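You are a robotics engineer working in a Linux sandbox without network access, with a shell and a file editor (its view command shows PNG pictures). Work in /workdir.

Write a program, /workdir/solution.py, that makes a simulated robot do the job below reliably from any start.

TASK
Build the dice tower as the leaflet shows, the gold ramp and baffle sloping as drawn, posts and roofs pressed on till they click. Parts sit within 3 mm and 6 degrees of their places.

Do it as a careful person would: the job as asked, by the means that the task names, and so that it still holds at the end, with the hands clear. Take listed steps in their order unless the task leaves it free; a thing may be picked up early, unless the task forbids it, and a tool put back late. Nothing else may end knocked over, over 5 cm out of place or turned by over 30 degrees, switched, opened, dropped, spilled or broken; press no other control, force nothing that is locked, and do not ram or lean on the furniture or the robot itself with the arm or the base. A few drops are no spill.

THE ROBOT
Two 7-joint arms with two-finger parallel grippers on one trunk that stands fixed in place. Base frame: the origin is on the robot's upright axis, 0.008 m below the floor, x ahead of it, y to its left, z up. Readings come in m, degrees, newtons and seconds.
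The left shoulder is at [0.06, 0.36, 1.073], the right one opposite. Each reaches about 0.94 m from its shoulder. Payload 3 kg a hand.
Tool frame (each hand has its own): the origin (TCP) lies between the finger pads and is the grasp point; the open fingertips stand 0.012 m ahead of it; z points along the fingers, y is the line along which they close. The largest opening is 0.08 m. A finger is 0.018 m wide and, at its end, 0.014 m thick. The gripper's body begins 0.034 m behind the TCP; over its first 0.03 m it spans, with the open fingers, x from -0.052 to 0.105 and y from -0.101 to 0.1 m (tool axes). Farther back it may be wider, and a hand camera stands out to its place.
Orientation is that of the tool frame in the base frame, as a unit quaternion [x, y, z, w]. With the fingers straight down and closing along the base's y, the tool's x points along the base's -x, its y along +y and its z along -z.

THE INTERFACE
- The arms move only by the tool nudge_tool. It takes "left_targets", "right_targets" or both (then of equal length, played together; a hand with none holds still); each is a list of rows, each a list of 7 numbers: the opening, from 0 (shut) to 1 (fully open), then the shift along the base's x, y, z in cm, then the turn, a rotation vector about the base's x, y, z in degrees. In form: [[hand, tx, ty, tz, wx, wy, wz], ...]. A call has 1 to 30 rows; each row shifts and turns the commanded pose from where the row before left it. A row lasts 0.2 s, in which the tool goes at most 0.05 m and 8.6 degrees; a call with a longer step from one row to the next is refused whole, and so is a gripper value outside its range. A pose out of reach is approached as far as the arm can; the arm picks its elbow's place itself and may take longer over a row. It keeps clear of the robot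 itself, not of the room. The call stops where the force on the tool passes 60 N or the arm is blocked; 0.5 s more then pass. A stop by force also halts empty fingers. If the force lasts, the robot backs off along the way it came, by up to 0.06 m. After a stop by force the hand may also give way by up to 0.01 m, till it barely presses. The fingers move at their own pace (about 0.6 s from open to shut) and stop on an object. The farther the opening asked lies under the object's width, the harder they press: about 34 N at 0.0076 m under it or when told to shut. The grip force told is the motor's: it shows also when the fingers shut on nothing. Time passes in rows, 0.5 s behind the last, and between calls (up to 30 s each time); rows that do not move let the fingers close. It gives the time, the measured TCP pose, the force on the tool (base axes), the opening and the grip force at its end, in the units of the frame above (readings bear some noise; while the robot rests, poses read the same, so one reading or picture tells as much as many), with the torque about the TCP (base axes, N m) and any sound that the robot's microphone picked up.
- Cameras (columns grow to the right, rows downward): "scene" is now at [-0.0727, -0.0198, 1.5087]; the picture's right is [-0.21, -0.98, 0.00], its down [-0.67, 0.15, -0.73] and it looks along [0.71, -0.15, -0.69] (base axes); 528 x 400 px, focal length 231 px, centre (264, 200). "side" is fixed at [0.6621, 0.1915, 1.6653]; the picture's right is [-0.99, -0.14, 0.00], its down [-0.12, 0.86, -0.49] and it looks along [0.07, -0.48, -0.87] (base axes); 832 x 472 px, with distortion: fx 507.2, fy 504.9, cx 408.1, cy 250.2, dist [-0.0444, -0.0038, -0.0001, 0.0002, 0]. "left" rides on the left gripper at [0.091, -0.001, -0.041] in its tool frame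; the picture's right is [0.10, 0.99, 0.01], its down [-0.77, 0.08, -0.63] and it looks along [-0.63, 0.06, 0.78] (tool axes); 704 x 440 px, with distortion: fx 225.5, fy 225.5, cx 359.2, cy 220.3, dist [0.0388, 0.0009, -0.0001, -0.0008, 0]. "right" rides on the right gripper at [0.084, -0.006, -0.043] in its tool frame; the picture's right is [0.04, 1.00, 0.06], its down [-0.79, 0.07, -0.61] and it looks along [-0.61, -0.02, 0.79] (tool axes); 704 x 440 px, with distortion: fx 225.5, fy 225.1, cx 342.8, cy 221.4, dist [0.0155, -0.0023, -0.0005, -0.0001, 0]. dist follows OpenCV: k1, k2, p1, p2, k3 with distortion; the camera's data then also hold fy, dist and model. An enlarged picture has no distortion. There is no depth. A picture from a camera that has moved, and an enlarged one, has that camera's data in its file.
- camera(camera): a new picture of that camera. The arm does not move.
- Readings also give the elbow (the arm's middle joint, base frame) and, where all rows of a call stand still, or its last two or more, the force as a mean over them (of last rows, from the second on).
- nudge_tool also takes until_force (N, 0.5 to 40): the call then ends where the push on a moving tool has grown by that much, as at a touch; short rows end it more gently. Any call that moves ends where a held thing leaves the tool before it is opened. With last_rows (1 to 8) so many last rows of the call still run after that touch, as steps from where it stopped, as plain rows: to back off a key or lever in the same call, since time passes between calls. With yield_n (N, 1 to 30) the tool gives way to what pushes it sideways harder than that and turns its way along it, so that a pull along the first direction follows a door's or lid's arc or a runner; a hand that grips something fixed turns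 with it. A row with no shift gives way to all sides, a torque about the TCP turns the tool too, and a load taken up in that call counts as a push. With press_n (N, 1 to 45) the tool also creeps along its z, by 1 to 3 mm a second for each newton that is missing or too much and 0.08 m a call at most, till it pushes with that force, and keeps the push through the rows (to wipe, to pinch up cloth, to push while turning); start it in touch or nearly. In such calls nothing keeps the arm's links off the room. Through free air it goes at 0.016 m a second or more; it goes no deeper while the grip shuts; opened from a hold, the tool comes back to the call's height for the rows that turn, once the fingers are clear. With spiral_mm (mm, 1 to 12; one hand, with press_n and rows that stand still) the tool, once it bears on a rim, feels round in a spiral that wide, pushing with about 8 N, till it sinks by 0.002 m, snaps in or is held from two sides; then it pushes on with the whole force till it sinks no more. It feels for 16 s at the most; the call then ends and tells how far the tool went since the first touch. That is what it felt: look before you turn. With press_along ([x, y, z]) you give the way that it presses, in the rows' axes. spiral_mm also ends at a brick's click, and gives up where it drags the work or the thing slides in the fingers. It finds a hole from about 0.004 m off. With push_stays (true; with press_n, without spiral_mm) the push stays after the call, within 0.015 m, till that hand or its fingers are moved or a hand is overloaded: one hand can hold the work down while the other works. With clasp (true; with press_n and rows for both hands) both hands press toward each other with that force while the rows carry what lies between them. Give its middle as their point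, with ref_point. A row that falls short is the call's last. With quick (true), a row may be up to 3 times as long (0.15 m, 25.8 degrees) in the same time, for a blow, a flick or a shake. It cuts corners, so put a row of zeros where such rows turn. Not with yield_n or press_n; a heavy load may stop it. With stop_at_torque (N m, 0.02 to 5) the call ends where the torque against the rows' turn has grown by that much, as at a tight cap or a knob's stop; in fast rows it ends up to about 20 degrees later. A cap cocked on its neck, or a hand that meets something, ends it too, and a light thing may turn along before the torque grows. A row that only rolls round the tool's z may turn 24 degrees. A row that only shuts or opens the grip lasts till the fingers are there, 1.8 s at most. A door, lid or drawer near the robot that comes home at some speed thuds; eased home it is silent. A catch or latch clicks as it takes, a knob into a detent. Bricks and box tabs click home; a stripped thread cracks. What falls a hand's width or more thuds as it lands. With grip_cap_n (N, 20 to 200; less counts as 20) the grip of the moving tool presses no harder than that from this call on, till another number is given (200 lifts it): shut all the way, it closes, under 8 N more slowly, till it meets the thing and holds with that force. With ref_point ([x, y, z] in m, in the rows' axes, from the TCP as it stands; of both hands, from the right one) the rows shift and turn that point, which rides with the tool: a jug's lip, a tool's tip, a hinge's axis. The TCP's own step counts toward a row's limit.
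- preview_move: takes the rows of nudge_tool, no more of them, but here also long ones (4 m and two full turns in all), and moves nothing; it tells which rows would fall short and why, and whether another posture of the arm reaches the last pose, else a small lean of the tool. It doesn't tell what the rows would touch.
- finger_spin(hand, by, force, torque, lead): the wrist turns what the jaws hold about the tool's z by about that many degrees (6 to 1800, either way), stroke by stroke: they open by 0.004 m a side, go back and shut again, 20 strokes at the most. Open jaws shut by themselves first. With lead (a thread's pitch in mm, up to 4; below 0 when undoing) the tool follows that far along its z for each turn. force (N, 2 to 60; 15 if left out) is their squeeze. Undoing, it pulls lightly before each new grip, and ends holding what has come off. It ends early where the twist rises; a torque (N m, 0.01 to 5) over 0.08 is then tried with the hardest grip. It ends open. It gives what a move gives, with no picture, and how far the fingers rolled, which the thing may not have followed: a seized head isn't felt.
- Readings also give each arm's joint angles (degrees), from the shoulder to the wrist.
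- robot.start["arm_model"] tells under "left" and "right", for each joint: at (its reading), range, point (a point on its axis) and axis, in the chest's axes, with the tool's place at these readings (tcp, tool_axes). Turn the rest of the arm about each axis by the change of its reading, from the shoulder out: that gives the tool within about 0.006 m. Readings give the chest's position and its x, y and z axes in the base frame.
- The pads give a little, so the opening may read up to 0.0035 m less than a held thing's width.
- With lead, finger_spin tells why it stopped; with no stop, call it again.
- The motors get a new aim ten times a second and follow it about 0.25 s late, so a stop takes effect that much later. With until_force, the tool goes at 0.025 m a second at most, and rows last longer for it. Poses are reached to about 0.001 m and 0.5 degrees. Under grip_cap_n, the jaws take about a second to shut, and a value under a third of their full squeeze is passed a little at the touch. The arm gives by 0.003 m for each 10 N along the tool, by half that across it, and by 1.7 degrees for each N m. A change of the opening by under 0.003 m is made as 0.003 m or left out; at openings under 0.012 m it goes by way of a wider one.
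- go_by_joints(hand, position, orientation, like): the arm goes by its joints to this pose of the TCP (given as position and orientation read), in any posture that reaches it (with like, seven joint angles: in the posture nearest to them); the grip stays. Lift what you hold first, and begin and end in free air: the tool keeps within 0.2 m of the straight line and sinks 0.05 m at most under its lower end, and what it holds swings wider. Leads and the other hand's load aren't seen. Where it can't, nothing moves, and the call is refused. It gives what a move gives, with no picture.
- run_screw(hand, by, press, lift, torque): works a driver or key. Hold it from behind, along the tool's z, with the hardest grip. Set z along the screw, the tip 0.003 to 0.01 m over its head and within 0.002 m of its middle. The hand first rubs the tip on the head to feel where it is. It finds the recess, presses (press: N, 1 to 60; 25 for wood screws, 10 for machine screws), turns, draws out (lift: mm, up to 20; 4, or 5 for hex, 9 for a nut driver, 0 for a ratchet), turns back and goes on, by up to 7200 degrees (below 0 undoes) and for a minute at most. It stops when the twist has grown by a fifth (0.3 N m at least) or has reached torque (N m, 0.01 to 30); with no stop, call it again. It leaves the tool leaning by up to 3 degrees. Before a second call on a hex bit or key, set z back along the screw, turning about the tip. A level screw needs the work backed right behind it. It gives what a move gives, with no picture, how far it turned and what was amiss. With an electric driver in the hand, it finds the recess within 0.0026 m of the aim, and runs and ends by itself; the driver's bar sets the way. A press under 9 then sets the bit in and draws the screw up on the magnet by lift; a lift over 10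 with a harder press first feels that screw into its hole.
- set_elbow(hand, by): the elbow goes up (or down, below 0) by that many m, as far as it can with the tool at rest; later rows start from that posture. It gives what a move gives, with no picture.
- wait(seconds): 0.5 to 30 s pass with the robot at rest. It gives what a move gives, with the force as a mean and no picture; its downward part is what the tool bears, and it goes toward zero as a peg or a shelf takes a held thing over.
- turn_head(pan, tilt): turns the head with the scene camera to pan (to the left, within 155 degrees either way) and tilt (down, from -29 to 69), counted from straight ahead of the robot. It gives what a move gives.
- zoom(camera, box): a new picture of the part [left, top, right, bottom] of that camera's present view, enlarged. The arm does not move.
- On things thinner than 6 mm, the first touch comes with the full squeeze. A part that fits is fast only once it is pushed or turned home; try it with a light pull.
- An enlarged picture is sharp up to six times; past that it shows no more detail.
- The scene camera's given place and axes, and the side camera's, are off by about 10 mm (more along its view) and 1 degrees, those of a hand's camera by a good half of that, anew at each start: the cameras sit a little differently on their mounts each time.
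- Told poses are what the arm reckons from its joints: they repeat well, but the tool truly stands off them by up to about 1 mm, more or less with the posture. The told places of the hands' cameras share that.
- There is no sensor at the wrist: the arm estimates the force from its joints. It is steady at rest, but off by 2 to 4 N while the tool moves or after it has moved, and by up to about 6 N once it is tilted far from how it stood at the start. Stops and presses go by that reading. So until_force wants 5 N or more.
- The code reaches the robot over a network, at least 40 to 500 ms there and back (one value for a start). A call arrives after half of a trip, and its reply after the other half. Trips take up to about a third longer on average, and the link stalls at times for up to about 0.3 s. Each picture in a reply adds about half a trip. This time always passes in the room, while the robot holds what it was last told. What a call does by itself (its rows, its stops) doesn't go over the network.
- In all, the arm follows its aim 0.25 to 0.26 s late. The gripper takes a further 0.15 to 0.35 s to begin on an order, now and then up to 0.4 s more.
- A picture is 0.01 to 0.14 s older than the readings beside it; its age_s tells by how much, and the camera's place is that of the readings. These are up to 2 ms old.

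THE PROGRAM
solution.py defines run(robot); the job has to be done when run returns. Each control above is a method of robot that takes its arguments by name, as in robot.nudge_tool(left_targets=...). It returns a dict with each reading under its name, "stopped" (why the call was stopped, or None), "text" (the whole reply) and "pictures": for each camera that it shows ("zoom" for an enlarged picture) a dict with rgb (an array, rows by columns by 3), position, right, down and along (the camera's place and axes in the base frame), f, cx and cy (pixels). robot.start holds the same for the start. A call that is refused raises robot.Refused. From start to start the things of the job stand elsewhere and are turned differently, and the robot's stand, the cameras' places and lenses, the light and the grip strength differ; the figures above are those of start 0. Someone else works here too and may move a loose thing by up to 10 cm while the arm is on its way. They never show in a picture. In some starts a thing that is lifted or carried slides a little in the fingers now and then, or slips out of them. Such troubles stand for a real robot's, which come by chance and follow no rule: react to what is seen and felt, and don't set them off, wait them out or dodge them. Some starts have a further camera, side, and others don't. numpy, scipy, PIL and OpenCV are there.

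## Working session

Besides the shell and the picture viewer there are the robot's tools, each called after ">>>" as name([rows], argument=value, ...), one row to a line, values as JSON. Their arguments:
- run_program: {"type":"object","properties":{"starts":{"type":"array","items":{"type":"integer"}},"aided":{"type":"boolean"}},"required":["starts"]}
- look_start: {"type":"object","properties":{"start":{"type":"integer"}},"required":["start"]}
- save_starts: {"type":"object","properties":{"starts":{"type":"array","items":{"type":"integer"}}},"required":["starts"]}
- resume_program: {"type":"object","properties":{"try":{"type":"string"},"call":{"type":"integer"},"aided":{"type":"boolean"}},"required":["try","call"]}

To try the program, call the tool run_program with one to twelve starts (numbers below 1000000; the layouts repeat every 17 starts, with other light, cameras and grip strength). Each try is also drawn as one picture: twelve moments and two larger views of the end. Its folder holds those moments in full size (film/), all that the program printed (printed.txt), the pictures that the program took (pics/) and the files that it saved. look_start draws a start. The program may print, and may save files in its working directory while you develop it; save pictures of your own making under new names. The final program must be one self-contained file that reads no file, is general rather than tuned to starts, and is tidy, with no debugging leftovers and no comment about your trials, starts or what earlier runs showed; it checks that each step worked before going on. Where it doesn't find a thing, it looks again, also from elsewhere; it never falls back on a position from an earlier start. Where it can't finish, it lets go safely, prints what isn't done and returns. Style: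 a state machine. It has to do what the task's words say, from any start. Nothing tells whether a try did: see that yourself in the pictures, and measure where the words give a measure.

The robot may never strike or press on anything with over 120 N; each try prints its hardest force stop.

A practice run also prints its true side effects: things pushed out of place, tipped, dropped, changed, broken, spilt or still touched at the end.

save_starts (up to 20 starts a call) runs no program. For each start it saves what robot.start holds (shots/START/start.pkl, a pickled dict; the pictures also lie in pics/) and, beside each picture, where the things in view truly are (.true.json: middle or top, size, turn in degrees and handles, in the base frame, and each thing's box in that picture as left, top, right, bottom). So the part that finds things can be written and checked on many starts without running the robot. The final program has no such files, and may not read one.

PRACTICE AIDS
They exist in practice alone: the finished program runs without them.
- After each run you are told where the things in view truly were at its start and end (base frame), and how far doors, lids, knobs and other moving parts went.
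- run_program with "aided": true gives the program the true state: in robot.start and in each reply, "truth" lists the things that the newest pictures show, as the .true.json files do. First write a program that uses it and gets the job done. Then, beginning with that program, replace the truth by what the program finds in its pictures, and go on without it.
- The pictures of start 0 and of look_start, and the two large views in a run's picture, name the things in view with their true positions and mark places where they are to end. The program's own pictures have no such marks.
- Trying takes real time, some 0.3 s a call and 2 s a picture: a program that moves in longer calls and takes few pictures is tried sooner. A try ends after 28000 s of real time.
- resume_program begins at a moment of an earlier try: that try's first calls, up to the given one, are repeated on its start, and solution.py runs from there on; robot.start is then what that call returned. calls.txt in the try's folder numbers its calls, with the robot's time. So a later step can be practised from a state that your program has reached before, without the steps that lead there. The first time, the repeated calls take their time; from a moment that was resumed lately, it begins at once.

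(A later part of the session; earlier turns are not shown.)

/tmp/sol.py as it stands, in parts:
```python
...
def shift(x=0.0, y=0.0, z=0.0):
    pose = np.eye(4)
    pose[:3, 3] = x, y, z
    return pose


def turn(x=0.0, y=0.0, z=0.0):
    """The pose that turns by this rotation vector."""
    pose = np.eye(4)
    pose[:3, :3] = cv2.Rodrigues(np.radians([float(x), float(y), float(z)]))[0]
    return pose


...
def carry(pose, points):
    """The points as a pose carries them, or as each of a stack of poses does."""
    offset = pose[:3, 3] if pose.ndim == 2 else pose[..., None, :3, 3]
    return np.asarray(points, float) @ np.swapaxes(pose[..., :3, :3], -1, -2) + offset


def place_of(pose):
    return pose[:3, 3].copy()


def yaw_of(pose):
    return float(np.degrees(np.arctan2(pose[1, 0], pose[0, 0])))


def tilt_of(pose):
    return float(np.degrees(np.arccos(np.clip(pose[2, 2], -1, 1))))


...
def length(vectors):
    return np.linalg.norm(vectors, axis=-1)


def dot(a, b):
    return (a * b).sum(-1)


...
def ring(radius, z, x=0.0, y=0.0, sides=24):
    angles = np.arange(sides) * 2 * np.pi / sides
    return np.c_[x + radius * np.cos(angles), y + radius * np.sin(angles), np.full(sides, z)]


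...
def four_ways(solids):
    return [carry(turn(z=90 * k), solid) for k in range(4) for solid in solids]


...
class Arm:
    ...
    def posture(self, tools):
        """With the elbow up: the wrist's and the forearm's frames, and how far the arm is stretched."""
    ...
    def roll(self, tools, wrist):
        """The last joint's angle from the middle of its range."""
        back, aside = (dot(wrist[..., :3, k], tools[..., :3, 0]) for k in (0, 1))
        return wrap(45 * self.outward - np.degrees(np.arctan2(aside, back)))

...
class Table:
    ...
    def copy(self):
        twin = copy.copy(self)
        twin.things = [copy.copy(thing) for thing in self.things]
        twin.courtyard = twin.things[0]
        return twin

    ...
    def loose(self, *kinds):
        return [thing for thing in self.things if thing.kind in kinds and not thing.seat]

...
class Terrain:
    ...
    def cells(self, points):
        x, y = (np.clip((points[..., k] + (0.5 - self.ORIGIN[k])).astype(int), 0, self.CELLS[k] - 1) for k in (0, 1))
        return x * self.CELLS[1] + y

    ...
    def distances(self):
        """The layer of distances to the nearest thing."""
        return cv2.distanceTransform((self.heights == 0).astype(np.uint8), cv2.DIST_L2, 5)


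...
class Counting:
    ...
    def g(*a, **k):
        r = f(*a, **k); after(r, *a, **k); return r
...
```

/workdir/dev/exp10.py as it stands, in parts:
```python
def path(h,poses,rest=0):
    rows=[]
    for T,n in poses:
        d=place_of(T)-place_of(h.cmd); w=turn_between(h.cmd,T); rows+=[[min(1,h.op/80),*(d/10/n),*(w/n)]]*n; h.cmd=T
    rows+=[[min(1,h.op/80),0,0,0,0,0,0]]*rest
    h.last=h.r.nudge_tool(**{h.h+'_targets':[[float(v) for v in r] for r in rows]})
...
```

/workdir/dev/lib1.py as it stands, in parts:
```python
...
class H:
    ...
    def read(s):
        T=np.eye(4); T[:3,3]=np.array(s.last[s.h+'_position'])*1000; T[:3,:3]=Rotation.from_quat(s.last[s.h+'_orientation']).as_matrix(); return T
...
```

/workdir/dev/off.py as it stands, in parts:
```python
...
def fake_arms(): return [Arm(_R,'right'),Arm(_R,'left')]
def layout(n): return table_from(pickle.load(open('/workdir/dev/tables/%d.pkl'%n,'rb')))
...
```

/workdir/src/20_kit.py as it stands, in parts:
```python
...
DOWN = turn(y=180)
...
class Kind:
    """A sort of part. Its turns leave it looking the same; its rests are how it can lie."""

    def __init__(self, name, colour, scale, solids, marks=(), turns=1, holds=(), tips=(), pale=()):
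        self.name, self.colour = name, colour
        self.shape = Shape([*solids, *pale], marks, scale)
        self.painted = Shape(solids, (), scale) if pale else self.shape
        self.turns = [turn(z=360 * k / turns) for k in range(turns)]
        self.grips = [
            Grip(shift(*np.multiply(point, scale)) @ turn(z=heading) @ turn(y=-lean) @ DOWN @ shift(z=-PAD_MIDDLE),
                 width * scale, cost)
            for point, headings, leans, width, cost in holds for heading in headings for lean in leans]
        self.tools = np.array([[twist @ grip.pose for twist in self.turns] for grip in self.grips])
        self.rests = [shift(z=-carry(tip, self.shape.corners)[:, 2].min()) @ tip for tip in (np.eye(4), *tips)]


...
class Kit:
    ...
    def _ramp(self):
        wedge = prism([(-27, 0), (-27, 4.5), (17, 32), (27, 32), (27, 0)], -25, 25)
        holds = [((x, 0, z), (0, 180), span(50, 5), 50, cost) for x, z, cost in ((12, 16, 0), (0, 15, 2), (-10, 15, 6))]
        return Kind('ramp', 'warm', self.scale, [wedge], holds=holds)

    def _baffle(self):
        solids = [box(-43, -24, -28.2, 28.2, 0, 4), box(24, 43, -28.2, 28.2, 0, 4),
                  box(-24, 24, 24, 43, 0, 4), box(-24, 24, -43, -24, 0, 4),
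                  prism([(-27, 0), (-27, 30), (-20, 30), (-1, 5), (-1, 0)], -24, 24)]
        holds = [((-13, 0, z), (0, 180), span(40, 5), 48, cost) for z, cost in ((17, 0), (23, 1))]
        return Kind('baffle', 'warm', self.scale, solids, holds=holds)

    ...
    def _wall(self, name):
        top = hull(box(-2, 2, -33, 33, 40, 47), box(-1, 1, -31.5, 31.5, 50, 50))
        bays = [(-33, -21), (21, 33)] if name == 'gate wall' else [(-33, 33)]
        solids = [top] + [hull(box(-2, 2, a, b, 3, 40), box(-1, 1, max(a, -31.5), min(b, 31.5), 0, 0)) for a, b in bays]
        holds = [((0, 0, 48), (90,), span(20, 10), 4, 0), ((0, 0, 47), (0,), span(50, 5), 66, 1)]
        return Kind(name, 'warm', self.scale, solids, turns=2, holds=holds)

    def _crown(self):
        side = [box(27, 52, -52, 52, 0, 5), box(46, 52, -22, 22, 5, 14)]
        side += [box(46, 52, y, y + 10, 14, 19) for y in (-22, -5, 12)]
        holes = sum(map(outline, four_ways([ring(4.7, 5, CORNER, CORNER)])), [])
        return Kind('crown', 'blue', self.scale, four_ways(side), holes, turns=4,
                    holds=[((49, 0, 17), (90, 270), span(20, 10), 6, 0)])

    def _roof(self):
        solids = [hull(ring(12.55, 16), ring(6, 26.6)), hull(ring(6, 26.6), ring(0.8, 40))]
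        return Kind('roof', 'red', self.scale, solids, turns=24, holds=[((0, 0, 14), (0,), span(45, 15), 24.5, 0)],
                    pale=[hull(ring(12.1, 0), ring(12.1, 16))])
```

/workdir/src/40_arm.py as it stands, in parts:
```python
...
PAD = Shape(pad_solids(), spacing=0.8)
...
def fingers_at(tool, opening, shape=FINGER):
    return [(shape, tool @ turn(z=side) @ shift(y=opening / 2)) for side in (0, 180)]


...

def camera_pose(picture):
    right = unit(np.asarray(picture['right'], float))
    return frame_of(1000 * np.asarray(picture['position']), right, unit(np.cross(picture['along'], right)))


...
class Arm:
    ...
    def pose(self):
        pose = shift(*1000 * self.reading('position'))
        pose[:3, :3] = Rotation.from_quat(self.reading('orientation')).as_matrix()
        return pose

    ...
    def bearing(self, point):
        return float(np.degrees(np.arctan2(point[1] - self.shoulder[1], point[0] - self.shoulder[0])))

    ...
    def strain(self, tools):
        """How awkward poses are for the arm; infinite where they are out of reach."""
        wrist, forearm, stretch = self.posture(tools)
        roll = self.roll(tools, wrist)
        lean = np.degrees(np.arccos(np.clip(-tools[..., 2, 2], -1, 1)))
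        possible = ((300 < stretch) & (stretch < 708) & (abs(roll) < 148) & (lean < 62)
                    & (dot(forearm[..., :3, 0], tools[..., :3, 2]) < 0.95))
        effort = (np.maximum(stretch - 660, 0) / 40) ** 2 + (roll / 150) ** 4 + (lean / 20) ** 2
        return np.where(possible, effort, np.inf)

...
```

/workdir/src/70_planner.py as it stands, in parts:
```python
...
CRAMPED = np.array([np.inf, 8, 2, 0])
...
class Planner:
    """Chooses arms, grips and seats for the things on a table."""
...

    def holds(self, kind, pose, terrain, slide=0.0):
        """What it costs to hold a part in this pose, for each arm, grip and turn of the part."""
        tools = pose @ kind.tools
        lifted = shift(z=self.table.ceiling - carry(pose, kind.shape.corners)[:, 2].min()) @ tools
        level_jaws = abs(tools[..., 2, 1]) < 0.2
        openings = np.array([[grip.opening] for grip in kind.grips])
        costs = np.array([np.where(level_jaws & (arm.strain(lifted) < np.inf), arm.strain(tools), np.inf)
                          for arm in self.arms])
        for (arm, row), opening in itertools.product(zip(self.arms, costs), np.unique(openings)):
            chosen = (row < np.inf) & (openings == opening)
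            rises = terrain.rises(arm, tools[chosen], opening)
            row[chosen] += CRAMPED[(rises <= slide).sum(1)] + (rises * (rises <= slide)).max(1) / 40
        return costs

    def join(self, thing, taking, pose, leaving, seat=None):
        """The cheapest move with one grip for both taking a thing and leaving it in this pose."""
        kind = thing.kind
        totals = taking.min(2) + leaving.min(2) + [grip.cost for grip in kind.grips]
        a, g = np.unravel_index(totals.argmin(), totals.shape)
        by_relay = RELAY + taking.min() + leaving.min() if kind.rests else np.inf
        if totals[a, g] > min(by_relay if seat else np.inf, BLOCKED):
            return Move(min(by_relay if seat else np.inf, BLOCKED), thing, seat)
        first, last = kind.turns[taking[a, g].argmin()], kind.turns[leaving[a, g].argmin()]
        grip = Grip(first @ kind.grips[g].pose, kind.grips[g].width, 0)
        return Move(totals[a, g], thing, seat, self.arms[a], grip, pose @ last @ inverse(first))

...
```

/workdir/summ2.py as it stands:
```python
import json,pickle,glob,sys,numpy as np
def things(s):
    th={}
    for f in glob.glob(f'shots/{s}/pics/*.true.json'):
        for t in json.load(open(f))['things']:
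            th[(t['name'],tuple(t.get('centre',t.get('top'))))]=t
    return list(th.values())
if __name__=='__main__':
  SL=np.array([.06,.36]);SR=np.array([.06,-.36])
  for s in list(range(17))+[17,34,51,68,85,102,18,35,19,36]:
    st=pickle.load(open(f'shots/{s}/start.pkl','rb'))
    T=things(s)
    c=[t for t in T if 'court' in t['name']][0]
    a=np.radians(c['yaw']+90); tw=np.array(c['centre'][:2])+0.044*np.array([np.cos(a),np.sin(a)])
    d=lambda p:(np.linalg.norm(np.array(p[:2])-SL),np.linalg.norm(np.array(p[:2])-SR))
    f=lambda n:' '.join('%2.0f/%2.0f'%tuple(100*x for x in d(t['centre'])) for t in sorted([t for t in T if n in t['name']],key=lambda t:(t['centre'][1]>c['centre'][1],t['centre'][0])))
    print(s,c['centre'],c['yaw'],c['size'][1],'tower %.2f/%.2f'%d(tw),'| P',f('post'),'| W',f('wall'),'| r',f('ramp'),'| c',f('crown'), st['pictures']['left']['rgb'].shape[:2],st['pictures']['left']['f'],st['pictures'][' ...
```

>>> run_program(starts=[0], aided=true)

```text
start 0: the program ran to its end; ended at 173 s after 85 calls; force stops 0; side effects: none; picture: runs/014_start0/film.png
truly, at the start (base frame, m): tower courtyard middle [0.769, -0.309, 0.762], turned -90.0 degrees; dice ramp middle [0.793, -0.009, 0.763], turned -112.0 degrees; gate wall middle [0.699, -0.572, 0.776], turned 76.0 degrees; window wall middle [0.616, -0.551, 0.776], turned -104.0 degrees; plain wall middle [0.658, -0.561, 0.776], turned -104.0 degrees; window wall middle [0.729, -0.095, 0.776], turned -104.0 degrees; plain wall middle [0.741, -0.582, 0.776], turned -104.0 degrees; window wall middle [0.771, -0.105, 0.776], turned 76.0 degrees; plain wall middle [0.854, -0.126, 0.776], turned -104.0 degrees; window wall middle [0.813, -0.115, 0.776],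 turned -104.0 degrees; dice baffle middle [0.705, 0.052, 0.762], turned -115.0 degrees; battlement crown middle [0.697, -0.77, 0.757], turned -121.0 degrees; grooved post middle [0.705, -0.192, 0.814], turned -104.0 degrees; grooved post middle [0.747, -0.202, 0.814], turned -104.0 degrees; grooved post middle [0.789, -0.212, 0.814], turned -104.0 degrees; grooved post middle [0.83, -0.223, 0.814], turned -104.0 degrees
truly, at the end (base frame, m): tower courtyard middle [0.769, -0.309, 0.762], turned -90.0 degrees; dice ramp middle [0.753, 0.021, 0.763], turned -112.0 degrees; gate wall middle [0.699, -0.572, 0.776], turned 76.0 degrees; window wall middle [0.616, -0.551, 0.776], turned -104.0 degrees; plain wall middle [0.658, -0.561, 0.776], turned -104.0 degrees; window wall middle [0.729, -0.095, 0.776], turned -104.0 degrees; plain wall middle [0.741, -0.582, 0.776], turned -104.0 degrees; window wall middle [0.771, -0.105, 0.776], turned 76.0 degrees; plain wall middle [0.854, -0.126, 0.776], turned -104.0 degrees; window wall middle [0.813, -0.115, 0.776], turned -104.0 degrees; dice baffle middle [0.694, 0.057, 0.762], turned -112.0 degrees; battlement crown middle [0.697, -0.77, 0.757], turned -121.0 degrees; grooved post middle [0.705, -0.192, 0.814], turned -104.0 degrees; grooved post middle [0.747, -0.202, 0.814], turned -104.0 degrees; grooved post middle [0.789, -0.212, 0.814], turned -104.0 degrees; grooved post middle [0.83, -0.223, 0.814], turned -104.0 degrees
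```

```bash
cd /workdir && cut -c12-330 $(ls -d runs/*_start0 | tail -1)/log.txt | grep -v "want 690" | sed 's/  */ /g'
```

```text
 0 0 0 want 704 r 789 err [0.1 0.8 0.1] [-0. 0. 0.1] model 704.1 roll 45 par 0.47 [ 2. 68. -4. 50. 4. 62. -1.] dt 1.5 [-1. 1. -1.]
 0 0 0 want 710 r 795 err [-0.3 -0.7 -0.4] [ 0. 0. -0.3] model 709.7 roll 45 par 0.44 [ 2. 70. -4. 46. 4. 64. -2.] dt 1.3 [-0. 0. -4.]
 0 0 0 want 714 r 799 err [0.9 0.7 0.5] [-0. 0. 0.1] model 714.8 roll 45 par 0.39 [ 2. 74. -4. 40. 4. 67. -1.] dt 1.3 [-1. 1. -2.]
 0 0 0 want 717 r 802 err [-0.4 0. -0.2] [-0. 0. 0.1] model 716.6 roll 45 par 0.38 [ 1. 75. -4. 37. 4. 68. -1.] dt 1.4 [-0. 1. -3.]
 0 0 0 want 721 r 806 err [-1.2 0. 0.5] [-0. -0.2 0.1] model 719.0 roll 45 par 0.33 [ 1. 82. -4. 24. 4. 74. -1.] dt 1.4 [-0. 0. -2.]
 ! left hand out of reach, approached as far as the arm can: row 1 (row 1: the arm is stretched; short by 0.006 m and 0.0 degrees)
 0 0 0 want 730 r 815 err [-10.1 0. 0.7] [-0. -0.2 0.1] model 719.1 roll 45 par 0.33 [ 1. 82. -4. 24. 4. 74. -1.] dt 1.2 [-0. 0. -2.]
 20 0 0 want 704 r 849 err [0.1 0. 0.6] [-0. -0.2 0.1] model 703.6 roll 45 par 0.79 [ 2. 71. -3. 51. 4. 38. -2.] dt 1.6 [-3. -0. -3.]
 20 0 0 want 710 r 855 err [-0.1 -0.1 -0.7] [0.1 0.3 0. ] model 710.7 roll 45 par 0.75 [ 2. 74. -3. 44. 4. 41. -1.] dt 1.3 [-2. 0. -2.]
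 20 0 0 want 714 r 859 err [-0.2 0.1 0.6] [-0. -0.1 0.1] model 713.4 roll 45 par 0.74 [ 1. 76. -3. 42. 4. 42. -1.] dt 1.4 [-3. -1. -2.]
 20 0 0 want 717 r 862 err [ 0.5 -0.2 -0.6] [-0. -0.1 0.1] model 717.2 roll 45 par 0.71 [ 1. 79. -3. 36. 4. 45. -1.] dt 1.3 [-2. 1. -2.]
 20 0 0 want 721 r 866 err [-1.8 -0.4 0.8] [ 0. -0. -0.2] model 719.1 roll 45 par 0.67 [ 1. 83. -3. 28. 4. 48. -1.] dt 1.8 [-2. -0. -4.]
 ! left hand out of reach, approached as far as the arm can: row 1 (row 1: the arm is stretched; short by 0.007 m and 0.0 degrees)
 20 0 0 want 730 r 875 err [-11. -0.4 0.8] [ 0. -0. -0.2] model 719.0 roll 45 par 0.68 [ 1. 83. -3. 28. 4. 49. -1.] dt 1.2 [-3. -0. -4.]
 20 0 180 want 704 r 849 err [-0.8 0.6 -0.3] [-0.1 -0. -0.2] model 703.2 roll -135 par 0.79 [ -14. 75. 27. 50. -35. 42. -168.] dt 1.5 [-3. 2. -3.]
 20 0 180 want 710 r 855 err [-0.3 -0.3 0.3] [-0.1 -0. -0.1] model 709.5 roll -135 par 0.76 [ -12. 77. 28. 44. -34. 44. -169.] dt 1.3 [-3. 1. -2.]
 20 0 180 want 714 r 859 err [0.3 0.4 0. ] [-0.1 -0. -0.1] model 714.2 roll -135 par 0.73 [ -11. 80. 28. 39. -34. 46. -171.] dt 1.3 [-2. -0. -3.]
 20 0 180 want 717 r 862 err [ 0.2 -1. -0.2] [ 0.4 -0.1 0.2] model 716.9 roll -134 par 0.71 [ -9. 82. 28. 34. -33. 48. -171.] dt 1.3 [-3. 0. -3.]
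 20 0 180 want 721 r 866 err [-1.9 0.3 0.4] [-0.1 0.1 -0.2] model 719.3 roll -135 par 0.66 [ -3. 84. 10. 27. -11. 49. -178.] dt 2.0 [-2. -1. -0.]
 ! left hand out of reach, approached as far as the arm can: row 1 (row 1: the arm is stretched; short by 0.008 m and 0.0 degrees)
 20 0 180 want 730 r 875 err [-10.9 0.4 0.6] [ 0. 0.1 -0.2] model 719.4 roll -135 par 0.66 [ -3. 84. 10. 27. -11. 49. -178.] dt 1.1 [-2. -1. -0.]
 35 0 180 want 704 r 878 err [-0.3 0.3 -0.4] [-0. 0.2 0. ] model 704.1 roll -135 par 0.94 [ -6. 76. 11. 50. -19. 21. -171.] dt 1.6 [-2. 1. -2.]
 35 0 180 want 710 r 884 err [0.1 0. 0.1] [-0. 0.1 0. ] model 710.2 roll -135 par 0.93 [ -6. 79. 11. 44. -18. 23. -172.] dt 1.4 [-2. -0. -2.]
 35 0 180 want 714 r 888 err [0.1 0.3 0.2] [-0. 0.1 0. ] model 714.2 roll -135 par 0.91 [ -5. 81. 12. 40. -18. 25. -173.] dt 1.4 [-2. 0. -4.]
 35 0 180 want 717 r 891 err [ 0.1 -0.5 -0.1] [-0. 0.2 0. ] model 717.4 roll -135 par 0.89 [ -5. 84. 12. 35. -17. 28. -174.] dt 1.3 [-2. -1. -3.]
 35 0 180 want 721 r 895 err [-1.3 0.3 0.7] [-0.1 -0.4 -0. ] model 719.1 roll -135 par 0.88 [ -3. 89. 12. 26. -15. 31. -176.] dt 1.5 [-3. -1. -2.]
 ! left hand out of reach, approached as far as the arm can: row 1 (row 1: the arm is stretched; short by 0.006 m and 0.0 degrees)
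 35 0 180 want 730 r 904 err [-10.4 0.5 0.8] [-0.1 -0.4 -0. ] model 719.2 roll -135 par 0.88 [ -3. 89. 12. 26. -15. 31. -176.] dt 1.1 [-3. -1. -2.]
 47 0 180 want 704 r 887 err [-0.5 -0.2 -0.4] [ 0.4 -0.2 -0.3] model 703.6 roll -136 par 0.90 [ -6. 80. 9. 49. -27. 5. -163.] dt 1.6 [-1. -0. -1.]
 47 0 180 want 710 r 894 err [-0.6 0.5 -0.4] [-0.1 -0.1 0.2] model 710.8 roll -148 par 0.99 [ -6. 82. 10. 44. -26. 8. -165.] dt 1.3 [-3. -0. -3.]
 47 0 180 want 714 r 898 err [ 0.9 -0.4 0.1] [-0.2 0.1 0.1] model 714.9 roll -134 par 0.99 [ -6. 86. 12. 38. -25. 11. -167.] dt 1.4 [-3. 1. -4.]
 47 0 180 want 717 r 901 err [-0. 0.8 0.7] [-0.2 -0. 0.2] model 716.8 roll -134 par 0.98 [ -6. 87. 13. 34. -25. 12. -169.] dt 1.3 [-4. 0. -2.]
 47 0 180 want 721 r 905 err [-1.8 -0.8 -0.5] [ 0.2 -0.1 -0.1] model 719.4 roll -136 par 0.97 [ -0. 92. 1. 25. -2. 16. -179.] dt 2.1 [-3. -0. -1.]
 ! left hand out of reach, approached as far as the arm can: row 1 (row 1: the arm is stretched; short by 0.007 m and 0.0 degrees)
 47 0 180 want 730 r 915 err [-11. -0.8 -0.4] [ 0.2 -0.1 -0.1] model 719.5 roll -136 par 0.97 [ -0. 92. 1. 25. -2. 16. -179.] dt 1.1 [-3. -1. -1.]
 57 0 180 want 704 r 885 err [ 0.1 1. -0.3] [-0.3 0. -0. ] model 704.1 roll -135 par 0.97 [ -1. 82. -0. 50. -5. -9. -175.] dt 1.6 [-2. 1. -1.]
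 57 0 180 want 710 r 892 err [-0.3 0.1 -0.1] [ 0.2 0.1 -0. ] model 709.7 roll -135 par 0.97 [ -0. 84. -0. 45. -5. -7. -175.] dt 1.3 [-3. 0. -1.]
 57 0 180 want 714 r 896 err [ 0.2 -0.9 -0.1] [ 0.2 0.2 -0. ] model 714.1 roll -135 par 0.97 [ -1. 87. 0. 41. -5. -4. -175.] dt 1.3 [-2. 1. -3.]
 57 0 180 want 717 r 899 err [0.3 0.1 0. ] [-0. -0.4 0. ] model 717.5 roll -135 par 0.97 [ -1. 90. 1. 35. -6. -2. -176.] dt 1.7 [-2. -2. -1.]
 57 0 180 want 721 r 903 err [-1.7 -0.1 0.2] [-0.4 0.2 -0.1] model 719.2 roll -135 par 0.97 [ -1. 92. 2. 30. -5. 1. -177.] dt 1.6 [-3. -0. -1.]
 ! left hand out of reach, approached as far as the arm can: row 1 (row 1: the arm is stretched; short by 0.007 m and 0.0 degrees)
 57 0 180 want 730 r 913 err [-11.3 -0.1 0.2] [-0.4 0.2 -0.1] model 719.2 roll -135 par 0.97 [ -1. 92. 2. 30. -5. 1. -177.] dt 1.2 [-3. -0. -1.]
 45 -33 180 want 704 r 875 err [-0.2 -0.1 0.7] [ 0.2 -0.2 -0. ] model 703.4 roll 158 par 0.85 [ 2. 76. -7. 47. 63. 31. 101.] dt 1.5 [-1. -1. -3.]
 45 -33 180 want 710 r 882 err [ 0.3 0. -0.4] [-0.2 0.3 -0.1] model 710.9 roll 164 par 0.81 [ 2. 80. -8. 40. 61. 34. 105.] dt 1.4 [-2. 1. -3.]
 45 -33 180 want 714 r 886 err [-0.1 -0.1 0.6] [ 0.1 -0.3 0. ] model 713.3 roll 163 par 0.82 [ 2. 82. -9. 37. 60. 34. 106.] dt 1.3 [-3. 1. -2.]
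 45 -33 180 want 717 r 889 err [ 0.2 0.3 -0.7] [-0.3 0.2 0. ] model 717.7 roll 163 par 0.81 [ 1. 86. -10. 30. 58. 36. 111.] dt 1.3 [-3. -1. -4.]
 45 -33 180 want 721 r 893 err [-1.9 -0.4 0.5] [ 0.3 -0.2 0.1] model 718.6 roll 163 par 0.82 [ -1. 88. -3. 26. 48. 36. 114.] dt 1.3 [-2. 1. -1.]
 ! left hand out of reach, approached as far as the arm can: row 1 (row 1: joint 7 at its end (1 is at the shoulder); short by 0.004 m and 0.0 degrees)
 45 -33 180 want 730 r 902 err [-11. -0.4 0.5] [ 0.3 -0.1 0.1] model 718.7 roll 163 par 0.82 [ -1. 88. -3. 26. 48. 36. 114.] dt 1.2 [-3. 1. -1.]
 40 50 180 want 704 r 849 err [ 0.3 -0.5 -0.7] [ 0.3 0.1 -0. ] model 704.7 roll -51 par 0.71 [ 15. 74. -22. 51. -24. 38. -101.] dt 1.6 [-2. -2. -2.]
 40 50 180 want 710 r 856 err [-0. 0.7 0.9] [-0.1 0.2 0.5] model 710.6 roll -53 par 0.68 [ 14. 77. -21. 46. -23. 41. -102.] dt 1.4 [-2. 1. -2.]
 40 50 180 want 714 r 861 err [-0.3 -0.5 -0.2] [-0.1 -0.3 -0.1] model 713.1 roll -55 par 0.68 [ 13. 78. -20. 43. -22. 41. -103.] dt 1.3 [-1. 0. -2.]
 40 50 180 want 717 r 864 err [-0.2 -0.2 -0.4] [0.4 0.1 0. ] model 717.2 roll -59 par 0.63 [ 12. 82. -20. 36. -22. 45. -105.] dt 1.4 [-1. 0. -1.]
 40 50 180 want 721 r 868 err [-0.7 0.5 -0.3] [-0. 0. -0.2] model 720.0 roll -59 par 0.64 [ 10. 87. -20. 27. -20. 48. -107.] dt 1.3 [-0. -2. -1.]
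 ! left hand out of reach, approached as far as the arm can: row 1 (row 1: the arm is stretched; short by 0.011 m and 0.0 degrees)
 40 50 180 want 730 r 877 err [-10.1 0.5 0.4] [-0.1 0.1 -0.1] model 719.8 roll -59 par 0.63 [ 10. 87. -20. 27. -20. 48. -107.] dt 1.1 [-1. -1. -2.]
 ! stopped in row 10 (left hand): the force on the tool changed by as much as was asked; 
 touch [0.88 0.5 3.64] [-1.2 0.9 -3.4]
 dragged [-40.74 32.64 0. ] [-38.12 29.7 3.34] [ 1.8 -2.5 10.8]
 [{'name': 'dice ramp', 'centre': [0.753, 0.021, 0.763], 'size': [0.049, 0.053, 0.031], 'yaw': -112.0, 'tilt': 0, 'foot_top_z': [0.747, 0.779]}] {'name': 'dice ramp', 'centre': [0.793, -0.009, 0.763], 'size': [0.049, 0.053, 0.031], 'yaw': -112.0, 'tilt': 0, 'foot_top_z': [0.747, 0.779]}
```

```bash
cd /workdir && python3 - <<'EOF'
p='src/40_arm.py'; s=open(p).read()
s=s.replace("(stretch < 708) & (abs(roll) < 148)","(stretch < 715) & (abs(roll) < 155)").replace("< 0.95))","< 0.97))")
s=s.replace("effort = (np.maximum(stretch - 660, 0) / 40) ** 2 + (roll / 150) ** 4","effort = (np.maximum(stretch - 660, 0) / 40) ** 3 + (roll / 145) ** 8")
open(p,'w').write(s)
p='src/20_kit.py'; s=open(p).read()
s=s.replace('''    """A sort of part. Its turns leave it looking the same; its rests are how it can lie."""

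    def __init__(self, name, colour, scale, solids, marks=(), turns=1, holds=(), tips=(), pale=()):
        self.name, self.colour = name, colour
''','''    """A sort of part.

    Its turns leave it looking the same, its rests are how it can lie, and its
    tops are level places by which a fingertip can draw it over the table.
    """

    def __init__(self, name, colour, scale, solids, marks=(), turns=1, holds=(), tips=(), pale=(), tops=(), stands=True):
        self.name, self.colour, self.stands = name, colour, stands
        self.tops = np.reshape(tops, (-1, 3)) * scale
''')
s=s.replace("return Kind(name, 'warm', self.scale, solids, turns=2, holds=holds)","return Kind(name, 'warm', self.scale, solids, turns=2, holds=holds, stands=False)")
s=s.replace('''        holds = [((x, 0, z), (0, 180), span(50, 5), 50, cost) for x, z, cost in ((12, 16, 0), (0, 15, 2), (-10, 15, 6))]
        return Kind('ramp', 'warm', self.scale, [wedge], holds=holds)''','''        holds = [((x, 0, z), (0, 180), span(48, 8), 50, cost)
                 for x, z, cost in ((12, 18, 0), (17, 28, 1.5), (0, 17, 2), (-10, 15, 6))]
        return Kind('ramp', 'warm', self.scale, [wedge], holds=holds, tops=[(22, y, 32) for y in (0, -12, 12)])''')
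s=s.replace("return Kind('baffle', 'warm', self.scale, solids, holds=holds)","return Kind('baffle', 'warm', self.scale, solids, holds=holds, tops=[(34, 0, 4), (-23.5, 0, 30)])")
s=s.replace("holds=[((49, 0, 17), (90, 270), span(20, 10), 6, 0)]","holds=[((49, 0, 17), (90, 270), span(20, 10), 6, 0)], tops=four_ways([(36, 25, 5)])")
s=s.replace("holds=[((0, 0, 14), (0,), span(45, 15), 24.5, 0)]","holds=[((0, 0, 15), (0,), span(36, 12), 24.5, 0)]")
open(p,'w').write(s)
p='src/70_planner.py'; s=open(p).read()
s=s.replace("if kind.rests else np.inf","if kind.stands else np.inf")
s=s.replace(s[s.index('    def holds('):s.index('    def join(')],'''    def efforts(self, tools, opening, terrain, lift, slide=0.0):
        """For each arm, what it costs to bring the hand down to these poses from so much higher."""
        costs = np.array([np.where(arm.strain(shift(z=lift) @ tools) < np.inf, arm.strain(tools), np.inf)
                          for arm in self.arms])
        for arm, row in zip(self.arms, costs):
            rises = terrain.rises(arm, tools[row < np.inf], opening)
            row[row < np.inf] += CRAMPED[(rises <= slide).sum(1)] + (rises * (rises <= slide)).max(1) / 40
        return costs

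    def holds(self, kind, pose, terrain, slide=0.0):
        """What it costs to hold a part in this pose, for each arm, grip and turn of the part."""
        tools = pose @ kind.tools
        lift = self.table.ceiling - carry(pose, kind.shape.corners)[:, 2].min()
        openings = np.array([[grip.opening] for grip in kind.grips])
        costs = np.full((len(self.arms), *tools.shape[:2]), np.inf)
        for opening in np.unique(openings):
            chosen = (openings == opening) & (abs(tools[..., 2, 1]) < 0.2)
            costs[:, chosen] = self.efforts(tools[chosen], opening, terrain, lift, slide)
        return costs

''')
s+='''
    def drag(self, thing):
        """How a fingertip can draw a thing to where it can be gripped: the arm, its pose and the way; or None."""
        kind, terrain = thing.kind, self.terrain([thing])
        room = terrain.distances()
        foot = carry(thing.pose, kind.shape.points)
        least = min(room.take(terrain.cells(foot)).min() - 0.5, 4)
        ways = []
        for direction in ring(1, 0):
            for distance in range(10, 160, 10):
                if room.take(terrain.cells(foot + direction * distance)).min() <= max(least, 0):
                    break
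                if distance % 20 == 0:
                    taking = self.holds(kind, shift(*direction * distance) @ thing.pose, terrain)
                    cost = (taking.min(2) + [grip.cost for grip in kind.grips]).min()
                    ways.append((cost + distance / 25, direction * distance))
                    if cost < 1:
                        break
        best = (np.inf, None)
        for arm in self.arms if len(kind.tops) and tilt_of(thing.pose) < 5 else ():
            attitudes = [turn(z=arm.bearing(thing.middle) + aside) @ turn(y=-lean) @ turn(z=heading) @ DOWN
                         for aside in span(20, 20) for lean in range(0, 51, 10) for heading in range(0, 360, 30)]
            tools = np.array([shift(*top - lowest_spot(attitude)) @ attitude
                              for top in carry(thing.pose, kind.tops) for attitude in attitudes])
            alone = Planner([arm], self.table)
            tools = tools[alone.efforts(tools, 0, terrain, 120)[0] < np.inf]
            for cost, way in sorted(ways, key=lambda entry: entry[0]):
                if cost < best[0] and len(tools):
                    steps = np.linspace(0, 1, int(length(way) / 10) + 1)
                    efforts = np.max([alone.efforts(shift(*way * share) @ tools, 0, terrain, 120)[0]
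                                      for share in steps], axis=0)
                    if cost + efforts.min() < best[0]:
                        best = (cost + efforts.min(), (arm, tools[efforts.argmin()], way))
        return best[1]
'''
open(p,'w').write(s)
p='src/40_arm.py'; s=open(p).read()
s=s.replace('''def camera_pose(''','''def lowest_spot(attitude):
    """Where shut fingers in this attitude touch a level face, from the tool's origin."""
    corners = np.vstack([carry(pose, PAD.corners) for _, pose in fingers_at(attitude, 0, PAD)])
    lowest = corners[:, 2].min()
    return np.r_[corners[corners[:, 2] < lowest + 0.5, :2].mean(0), lowest]


def camera_pose(''')
open(p,'w').write(s)
EOF
cat > /tmp/a.py <<'EOF'
exec(open('/workdir/dev/off.py').read())
arms=fake_arms()
for n in map(int,sys.argv[1:]):
    t=layout(n); k=t.kit; P=Planner(arms,t); o=''
    x=t.loose(k.ramp)[0]
    a=P.holds(x.kind,x.pose,P.terrain([x])).min(2)+[g.cost for g in x.kind.grips]; i=np.unravel_index(a.argmin(),a.shape)
    o+='ramp %.1f arm %d %s'%(a.min(),i[0],place_of(x.kind.grips[i[1]].pose).round())
    if a.min()>7:
        t0=time.time(); d=P.drag(x)
        if d: o+=' drag %s lean %.0f yaw %.0f strain %.1f way %s then %.1f'%(d[0].side,tilt_of(d[1]@DOWN),yaw_of(d[1]@DOWN),d[0].strain(d[1]),d[2].round(),P.holds(x.kind,shift(*d[2])@x.pose,P.terrain([x])).min())
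        o+=' %.1fs'%(time.time()-t0)
    t.things=[y for y in t.things if not y.racked and y is not t.courtyard]
    o+=' | roofs %s'%np.array([P.holds(x.kind,x.pose,P.terrain([x]+[y for y in t.loose(k.roof) if y.pose[0,3]<x.pose[0,3]])).min() for x in t.loose(k.roof)]).round(1)
    print(n,o,flush=True)
EOF
(python3 /tmp/a.py 0 1 2 3 4 5 > /tmp/o1 2>&1 & python3 /tmp/a.py 6 7 8 9 10 11 12 > /tmp/o2 2>&1; wait); cat /tmp/o1 /tmp/o2
```

```text
0 ramp 3.6 arm 1 [15.  0. 30.] | roofs [0.  0.  1.9 0. ]
1 ramp 2.1 arm 1 [11.  0. 20.] | roofs [0.  0.  0.4 6.6]
2 ramp 0.0 arm 1 [11.  0. 20.] | roofs [0.  0.  0.4 5.7]
3 ramp 2.1 arm 1 [15.  0. 29.] | roofs [0.  0.2 0.  0. ]
4 ramp inf arm 0 [14.  0. 20.] 0.3s | roofs [0.  0.  0.  0.8]
5 ramp 9.3 arm 1 [14.  0. 29.] drag left lean 30 yaw -107 strain 4.3 way [-20.  35.   0.] then 1.7 3.2s | roofs [0.  0.  0.  0.4]
6 ramp inf arm 0 [14.  0. 20.] drag left lean 20 yaw -18 strain 2.1 way [-17.  10.   0.] then 1.3 7.4s | roofs [0.  0.  1.3 0. ]
7 ramp inf arm 0 [13.  0. 19.] drag right lean 30 yaw -177 strain 4.6 way [-87.  50.   0.] then 0.5 1.0s | roofs [0. 0. 0. 0.]
8 ramp 16.5 arm 1 [-2.  0. 19.] drag left lean 20 yaw -9 strain 2.7 way [-58.  16.   0.] then 0.4 7.8s | roofs [0.  0.  1.8 0. ]
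9 ramp 0.4 arm 1 [12.  0. 21.] | roofs [0.  0.  0.  2.2]
10 ramp inf arm 0 [13.  0. 19.] 0.5s | roofs [0.  0.  0.  0.8]
11 ramp 2.2 arm 0 [10.  0. 20.] | roofs [0. 0. 0. 0.]
12 ramp 13.6 arm 1 [-11.   0.  16.] drag left lean 40 yaw -103 strain 6.5 way [ 0. 20.  0.] then 4.6 1.0s | roofs [0.  0.  4.2 0. ]
```

```bash
cd /workdir && cat > /tmp/a.py <<'EOF'
exec(open('/workdir/dev/off.py').read())
arms=fake_arms()
for n,arm in ((10,arms[1]),(4,arms[0])):
    t=layout(n); k=t.kit; P=Planner(arms,t); x=t.loose(k.ramp)[0]; ter=P.terrain([x]); print(n,place_of(x.pose),yaw_of(x.pose),k.scale)
    A=[(a,l,h) for a in span(40,10) for l in range(0,61,5) for h in range(0,360,15)]
    att=np.array([turn(z=arm.bearing(x.middle)+a)@turn(y=-l)@turn(z=h)@DOWN for a,l,h in A]); low=np.array([lowest_spot(a) for a in att])
    for top in [(22,0,32),(22,12,32),(22,-12,32),(19,0,32),(19,20,32),(19,-20,32)]:
        T=att.copy(); T[:,:3,3]=carry(x.pose,np.array(top)*k.scale)-low
        w,f,st=arm.posture(T); ok=(abs(arm.roll(T,w))<155)&(st<725); idx=np.flatnonzero(ok)
        if not len(idx): print(top,'none',st.min()); continue
        R=ter.rises(arm,T[idx],0); o=np.argsort(st[idx]+R[:,0]*3)[:2]
        print(top,'min stretch %.1f'%st.min(),[(np.array(A[idx[i]]),st[idx[i]].round(1).item(),R[i].round(),dot(f[idx[i],:3,0],T[idx[i],:3,2]).round(2).item()) for i in o])
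    for gx,gz in [(17,28),(5,24),(0,20),(-10,15),(-16,13),(-20,13)]:
        G=[(h,l,yy) for h in (0,180) for l in span(60,5) for yy in (0,)]
        T=np.array([x.pose@shift(gx*k.scale,0,gz*k.scale)@turn(z=h+yy)@turn(y=-l)@DOWN@shift(z=-3) for h,l,yy in G])
        w,f,st=arm.posture(T); idx=np.flatnonzero(st<730)
        if not len(idx): print((gx,gz),'none',st.min()); continue
        R=ter.rises(arm,T[idx],56); o=np.argsort(st[idx]+R[:,0]*3)[:2]
        print((gx,gz),'min stretch %.1f'%st.min(),[(np.array(G[idx[i]]),st[idx[i]].round(1).item(),R[i].round(),arm.roll(T,w)[idx[i]].round().item()) for i in o])
EOF
python3 /tmp/a.py; python3 - <<'EOF'
import sys,os; os.chdir('/workdir'); sys.path.insert(0,'.')
from summ2 import things
for s in (0,17,34,51,68,85,102,1,18,35,2,19,36):
    T=things(s); print(s,[(t['name'][-4:],t['centre'],t['yaw']) for t in T if 'ramp' in t['name'] or 'court' in t['name']])
EOF
```

```text
10 [943.46 301.16 735.76] -36.68273185433361 0.9384088585934091
(22, 0, 32) min stretch 720.1 [(array([-10.,  50., 195.]), 722.8, array([ 0.,  1., 16.]), 0.95), (array([-10.,  50., 180.]), 723.1, array([ 0.,  0., 12.]), 0.95)]
(22, 12, 32) none 725.9412736959905
(22, -12, 32) min stretch 714.4 [(array([-10.,  50., 195.]), 717.2, array([ 0.,  3., 18.]), 0.95), (array([-10.,  50., 180.]), 717.4, array([ 0.,  2., 17.]), 0.95)]
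(19, 0, 32) min stretch 717.8 [(array([-10.,  50., 195.]), 720.5, array([ 0.,  0., 15.]), 0.95), (array([-10.,  50., 180.]), 720.8, array([ 0.,  0., 12.]), 0.95)]
(19, 20, 32) none 727.5841137110932
(19, -20, 32) min stretch 708.4 [(array([-10.,  50., 195.]), 711.2, array([ 0.,  2., 17.]), 0.94), (array([-10.,  50., 180.]), 711.4, array([ 0.,  2., 17.]), 0.94)]
(17, 28) min stretch 728.0 [(array([180., -55.,   0.]), 729.0, array([14., 24., 39.]), 145.0), (array([180., -60.,   0.]), 728.0, array([17., 27., 42.]), 136.0)]
(5, 24) min stretch 720.3 [(array([180., -45.,   0.]), 725.8, array([ 0.,  5., 20.]), 160.0), (array([180., -40.,   0.]), 729.7, array([0., 0., 4.]), 166.0)]
(0, 20) min stretch 717.8 [(array([180., -45.,   0.]), 723.1, array([ 0.,  9., 24.]), 160.0), (array([180., -40.,   0.]), 727.0, array([0., 0., 7.]), 166.0)]
(-10, 15) min stretch 712.1 [(array([180., -40.,   0.]), 720.9, array([ 0.,  0., 12.]), 165.0), (array([180., -35.,   0.]), 725.9, array([0., 0., 0.]), 170.0)]
(-16, 13) min stretch 708.3 [(array([180., -40.,   0.]), 717.0, array([ 0.,  0., 14.]), 165.0), (array([180., -35.,   0.]), 722.0, array([0., 0., 1.]), 170.0)]
(-20, 13) min stretch 705.5 [(array([180., -40.,   0.]), 714.1, array([ 0.,  0., 14.]), 165.0), (array([180., -35.,   0.]), 719.1, array([0., 0., 1.]), 170.0)]
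4 [ 897.02 -119.01  732.99] 12.623338495009952 0.9804024695016755
(22, 0, 32) min stretch 710.7 [(array([-30.,  40., 195.]), 724.0, array([12., 22., 37.]), 0.82), (array([-20.,  40., 330.]), 724.8, array([19., 29., 44.]), 0.87)]
(22, 12, 32) min stretch 711.4 [(array([-20.,  40., 180.]), 722.2, array([14., 24., 39.]), 0.87), (array([-20.,  40., 225.]), 723.4, array([15., 25., 40.]), 0.87)]
(22, -12, 32) min stretch 710.1 [(array([-30.,  40., 195.]), 723.0, array([15., 25., 40.]), 0.83), (array([-20.,  40., 135.]), 723.0, array([26., 36., 51.]), 0.88)]
(19, 0, 32) min stretch 707.9 [(array([-20.,  35., 210.]), 724.7, array([10., 20., 35.]), 0.83), (array([-20.,  35., 180.]), 724.6, array([10., 20., 35.]), 0.83)]
(19, 20, 32) min stretch 709.1 [(array([-30.,  40., 195.]), 723.3, array([ 0.,  9., 24.]), 0.82), (array([-20.,  40.,  75.]), 722.5, array([ 2., 12., 27.]), 0.87)]
(19, -20, 32) min stretch 707.0 [(array([-30.,  40., 240.]), 724.1, array([14., 24., 39.]), 0.83), (array([-30.,  40., 225.]), 723.0, array([16., 26., 41.]), 0.83)]
(17, 28) min stretch 713.7 [(array([180., -30.,   0.]), 727.8, array([35., 45., 60.]), 130.0), (array([180., -35.,   0.]), 720.9, array([56., 66., 81.]), 129.0)]
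(5, 24) min stretch 703.9 [(array([180., -25.,   0.]), 726.1, array([26., 36., 51.]), 130.0), (array([180., -30.,   0.]), 717.4, array([43., 53., 68.]), 129.0)]
(0, 20) min stretch 700.7 [(array([180., -25.,   0.]), 722.2, array([30., 40., 55.]), 130.0), (array([180., -30.,   0.]), 713.6, array([47., 57., 72.]), 129.0)]
(-10, 15) min stretch 693.3 [(array([180., -20.,   0.]), 724.2, array([19., 29., 44.]), 130.0), (array([180., -25.,   0.]), 713.9, array([35., 45., 60.]), 130.0)]
(-16, 13) min stretch 688.4 [(array([180., -20.,   0.]), 718.9, array([21., 31., 46.]), 130.0), (array([180., -25.,   0.]), 708.7, array([33., 43., 58.]), 129.0)]
(-20, 13) min stretch 684.7 [(array([180., -15.,   0.]), 727.2, array([ 6., 16., 31.]), 131.0), (array([180., -20.,   0.]), 715.1, array([22., 32., 47.]), 130.0)]
0 [('yard', [0.769, -0.309, 0.762], -90.0), ('ramp', [0.793, -0.009, 0.763], -112.0)]
17 [('yard', [0.769, -0.309, 0.762], -90.0), ('ramp', [0.793, -0.009, 0.763], -112.0)]
34 [('yard', [0.769, -0.309, 0.762], -90.0), ('ramp', [0.793, -0.009, 0.763], -112.0)]
51 [('yard', [0.769, -0.309, 0.762], -90.0), ('ramp', [0.793, -0.009, 0.763], -112.0)]
68 [('yard', [0.769, -0.309, 0.762], -90.0), ('ramp', [0.793, -0.009, 0.763], -112.0)]
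85 [('yard', [0.769, -0.309, 0.762], -90.0), ('ramp', [0.793, -0.009, 0.763], -112.0)]
102 [('yard', [0.769, -0.309, 0.762], -90.0), ('ramp', [0.793, -0.009, 0.763], -112.0)]
1 [('yard', [0.784, -0.042, 0.75], -90.0), ('ramp', [0.862, 0.29, 0.751], -48.0)]
18 [('yard', [0.784, -0.042, 0.75], -90.0), ('ramp', [0.862, 0.29, 0.751], -48.0)]
35 [('yard', [0.784, -0.042, 0.75], -90.0), ('ramp', [0.862, 0.29, 0.751], -48.0)]
2 [('yard', [0.769, 0.025, 0.751], -61.0), ('ramp', [0.756, 0.439, 0.752], -83.0)]
19 [('yard', [0.769, 0.025, 0.751], -61.0), ('ramp', [0.756, 0.439, 0.752], -83.0)]
36 [('yard', [0.769, 0.025, 0.751], -61.0), ('ramp', [0.756, 0.439, 0.752], -83.0)]
```

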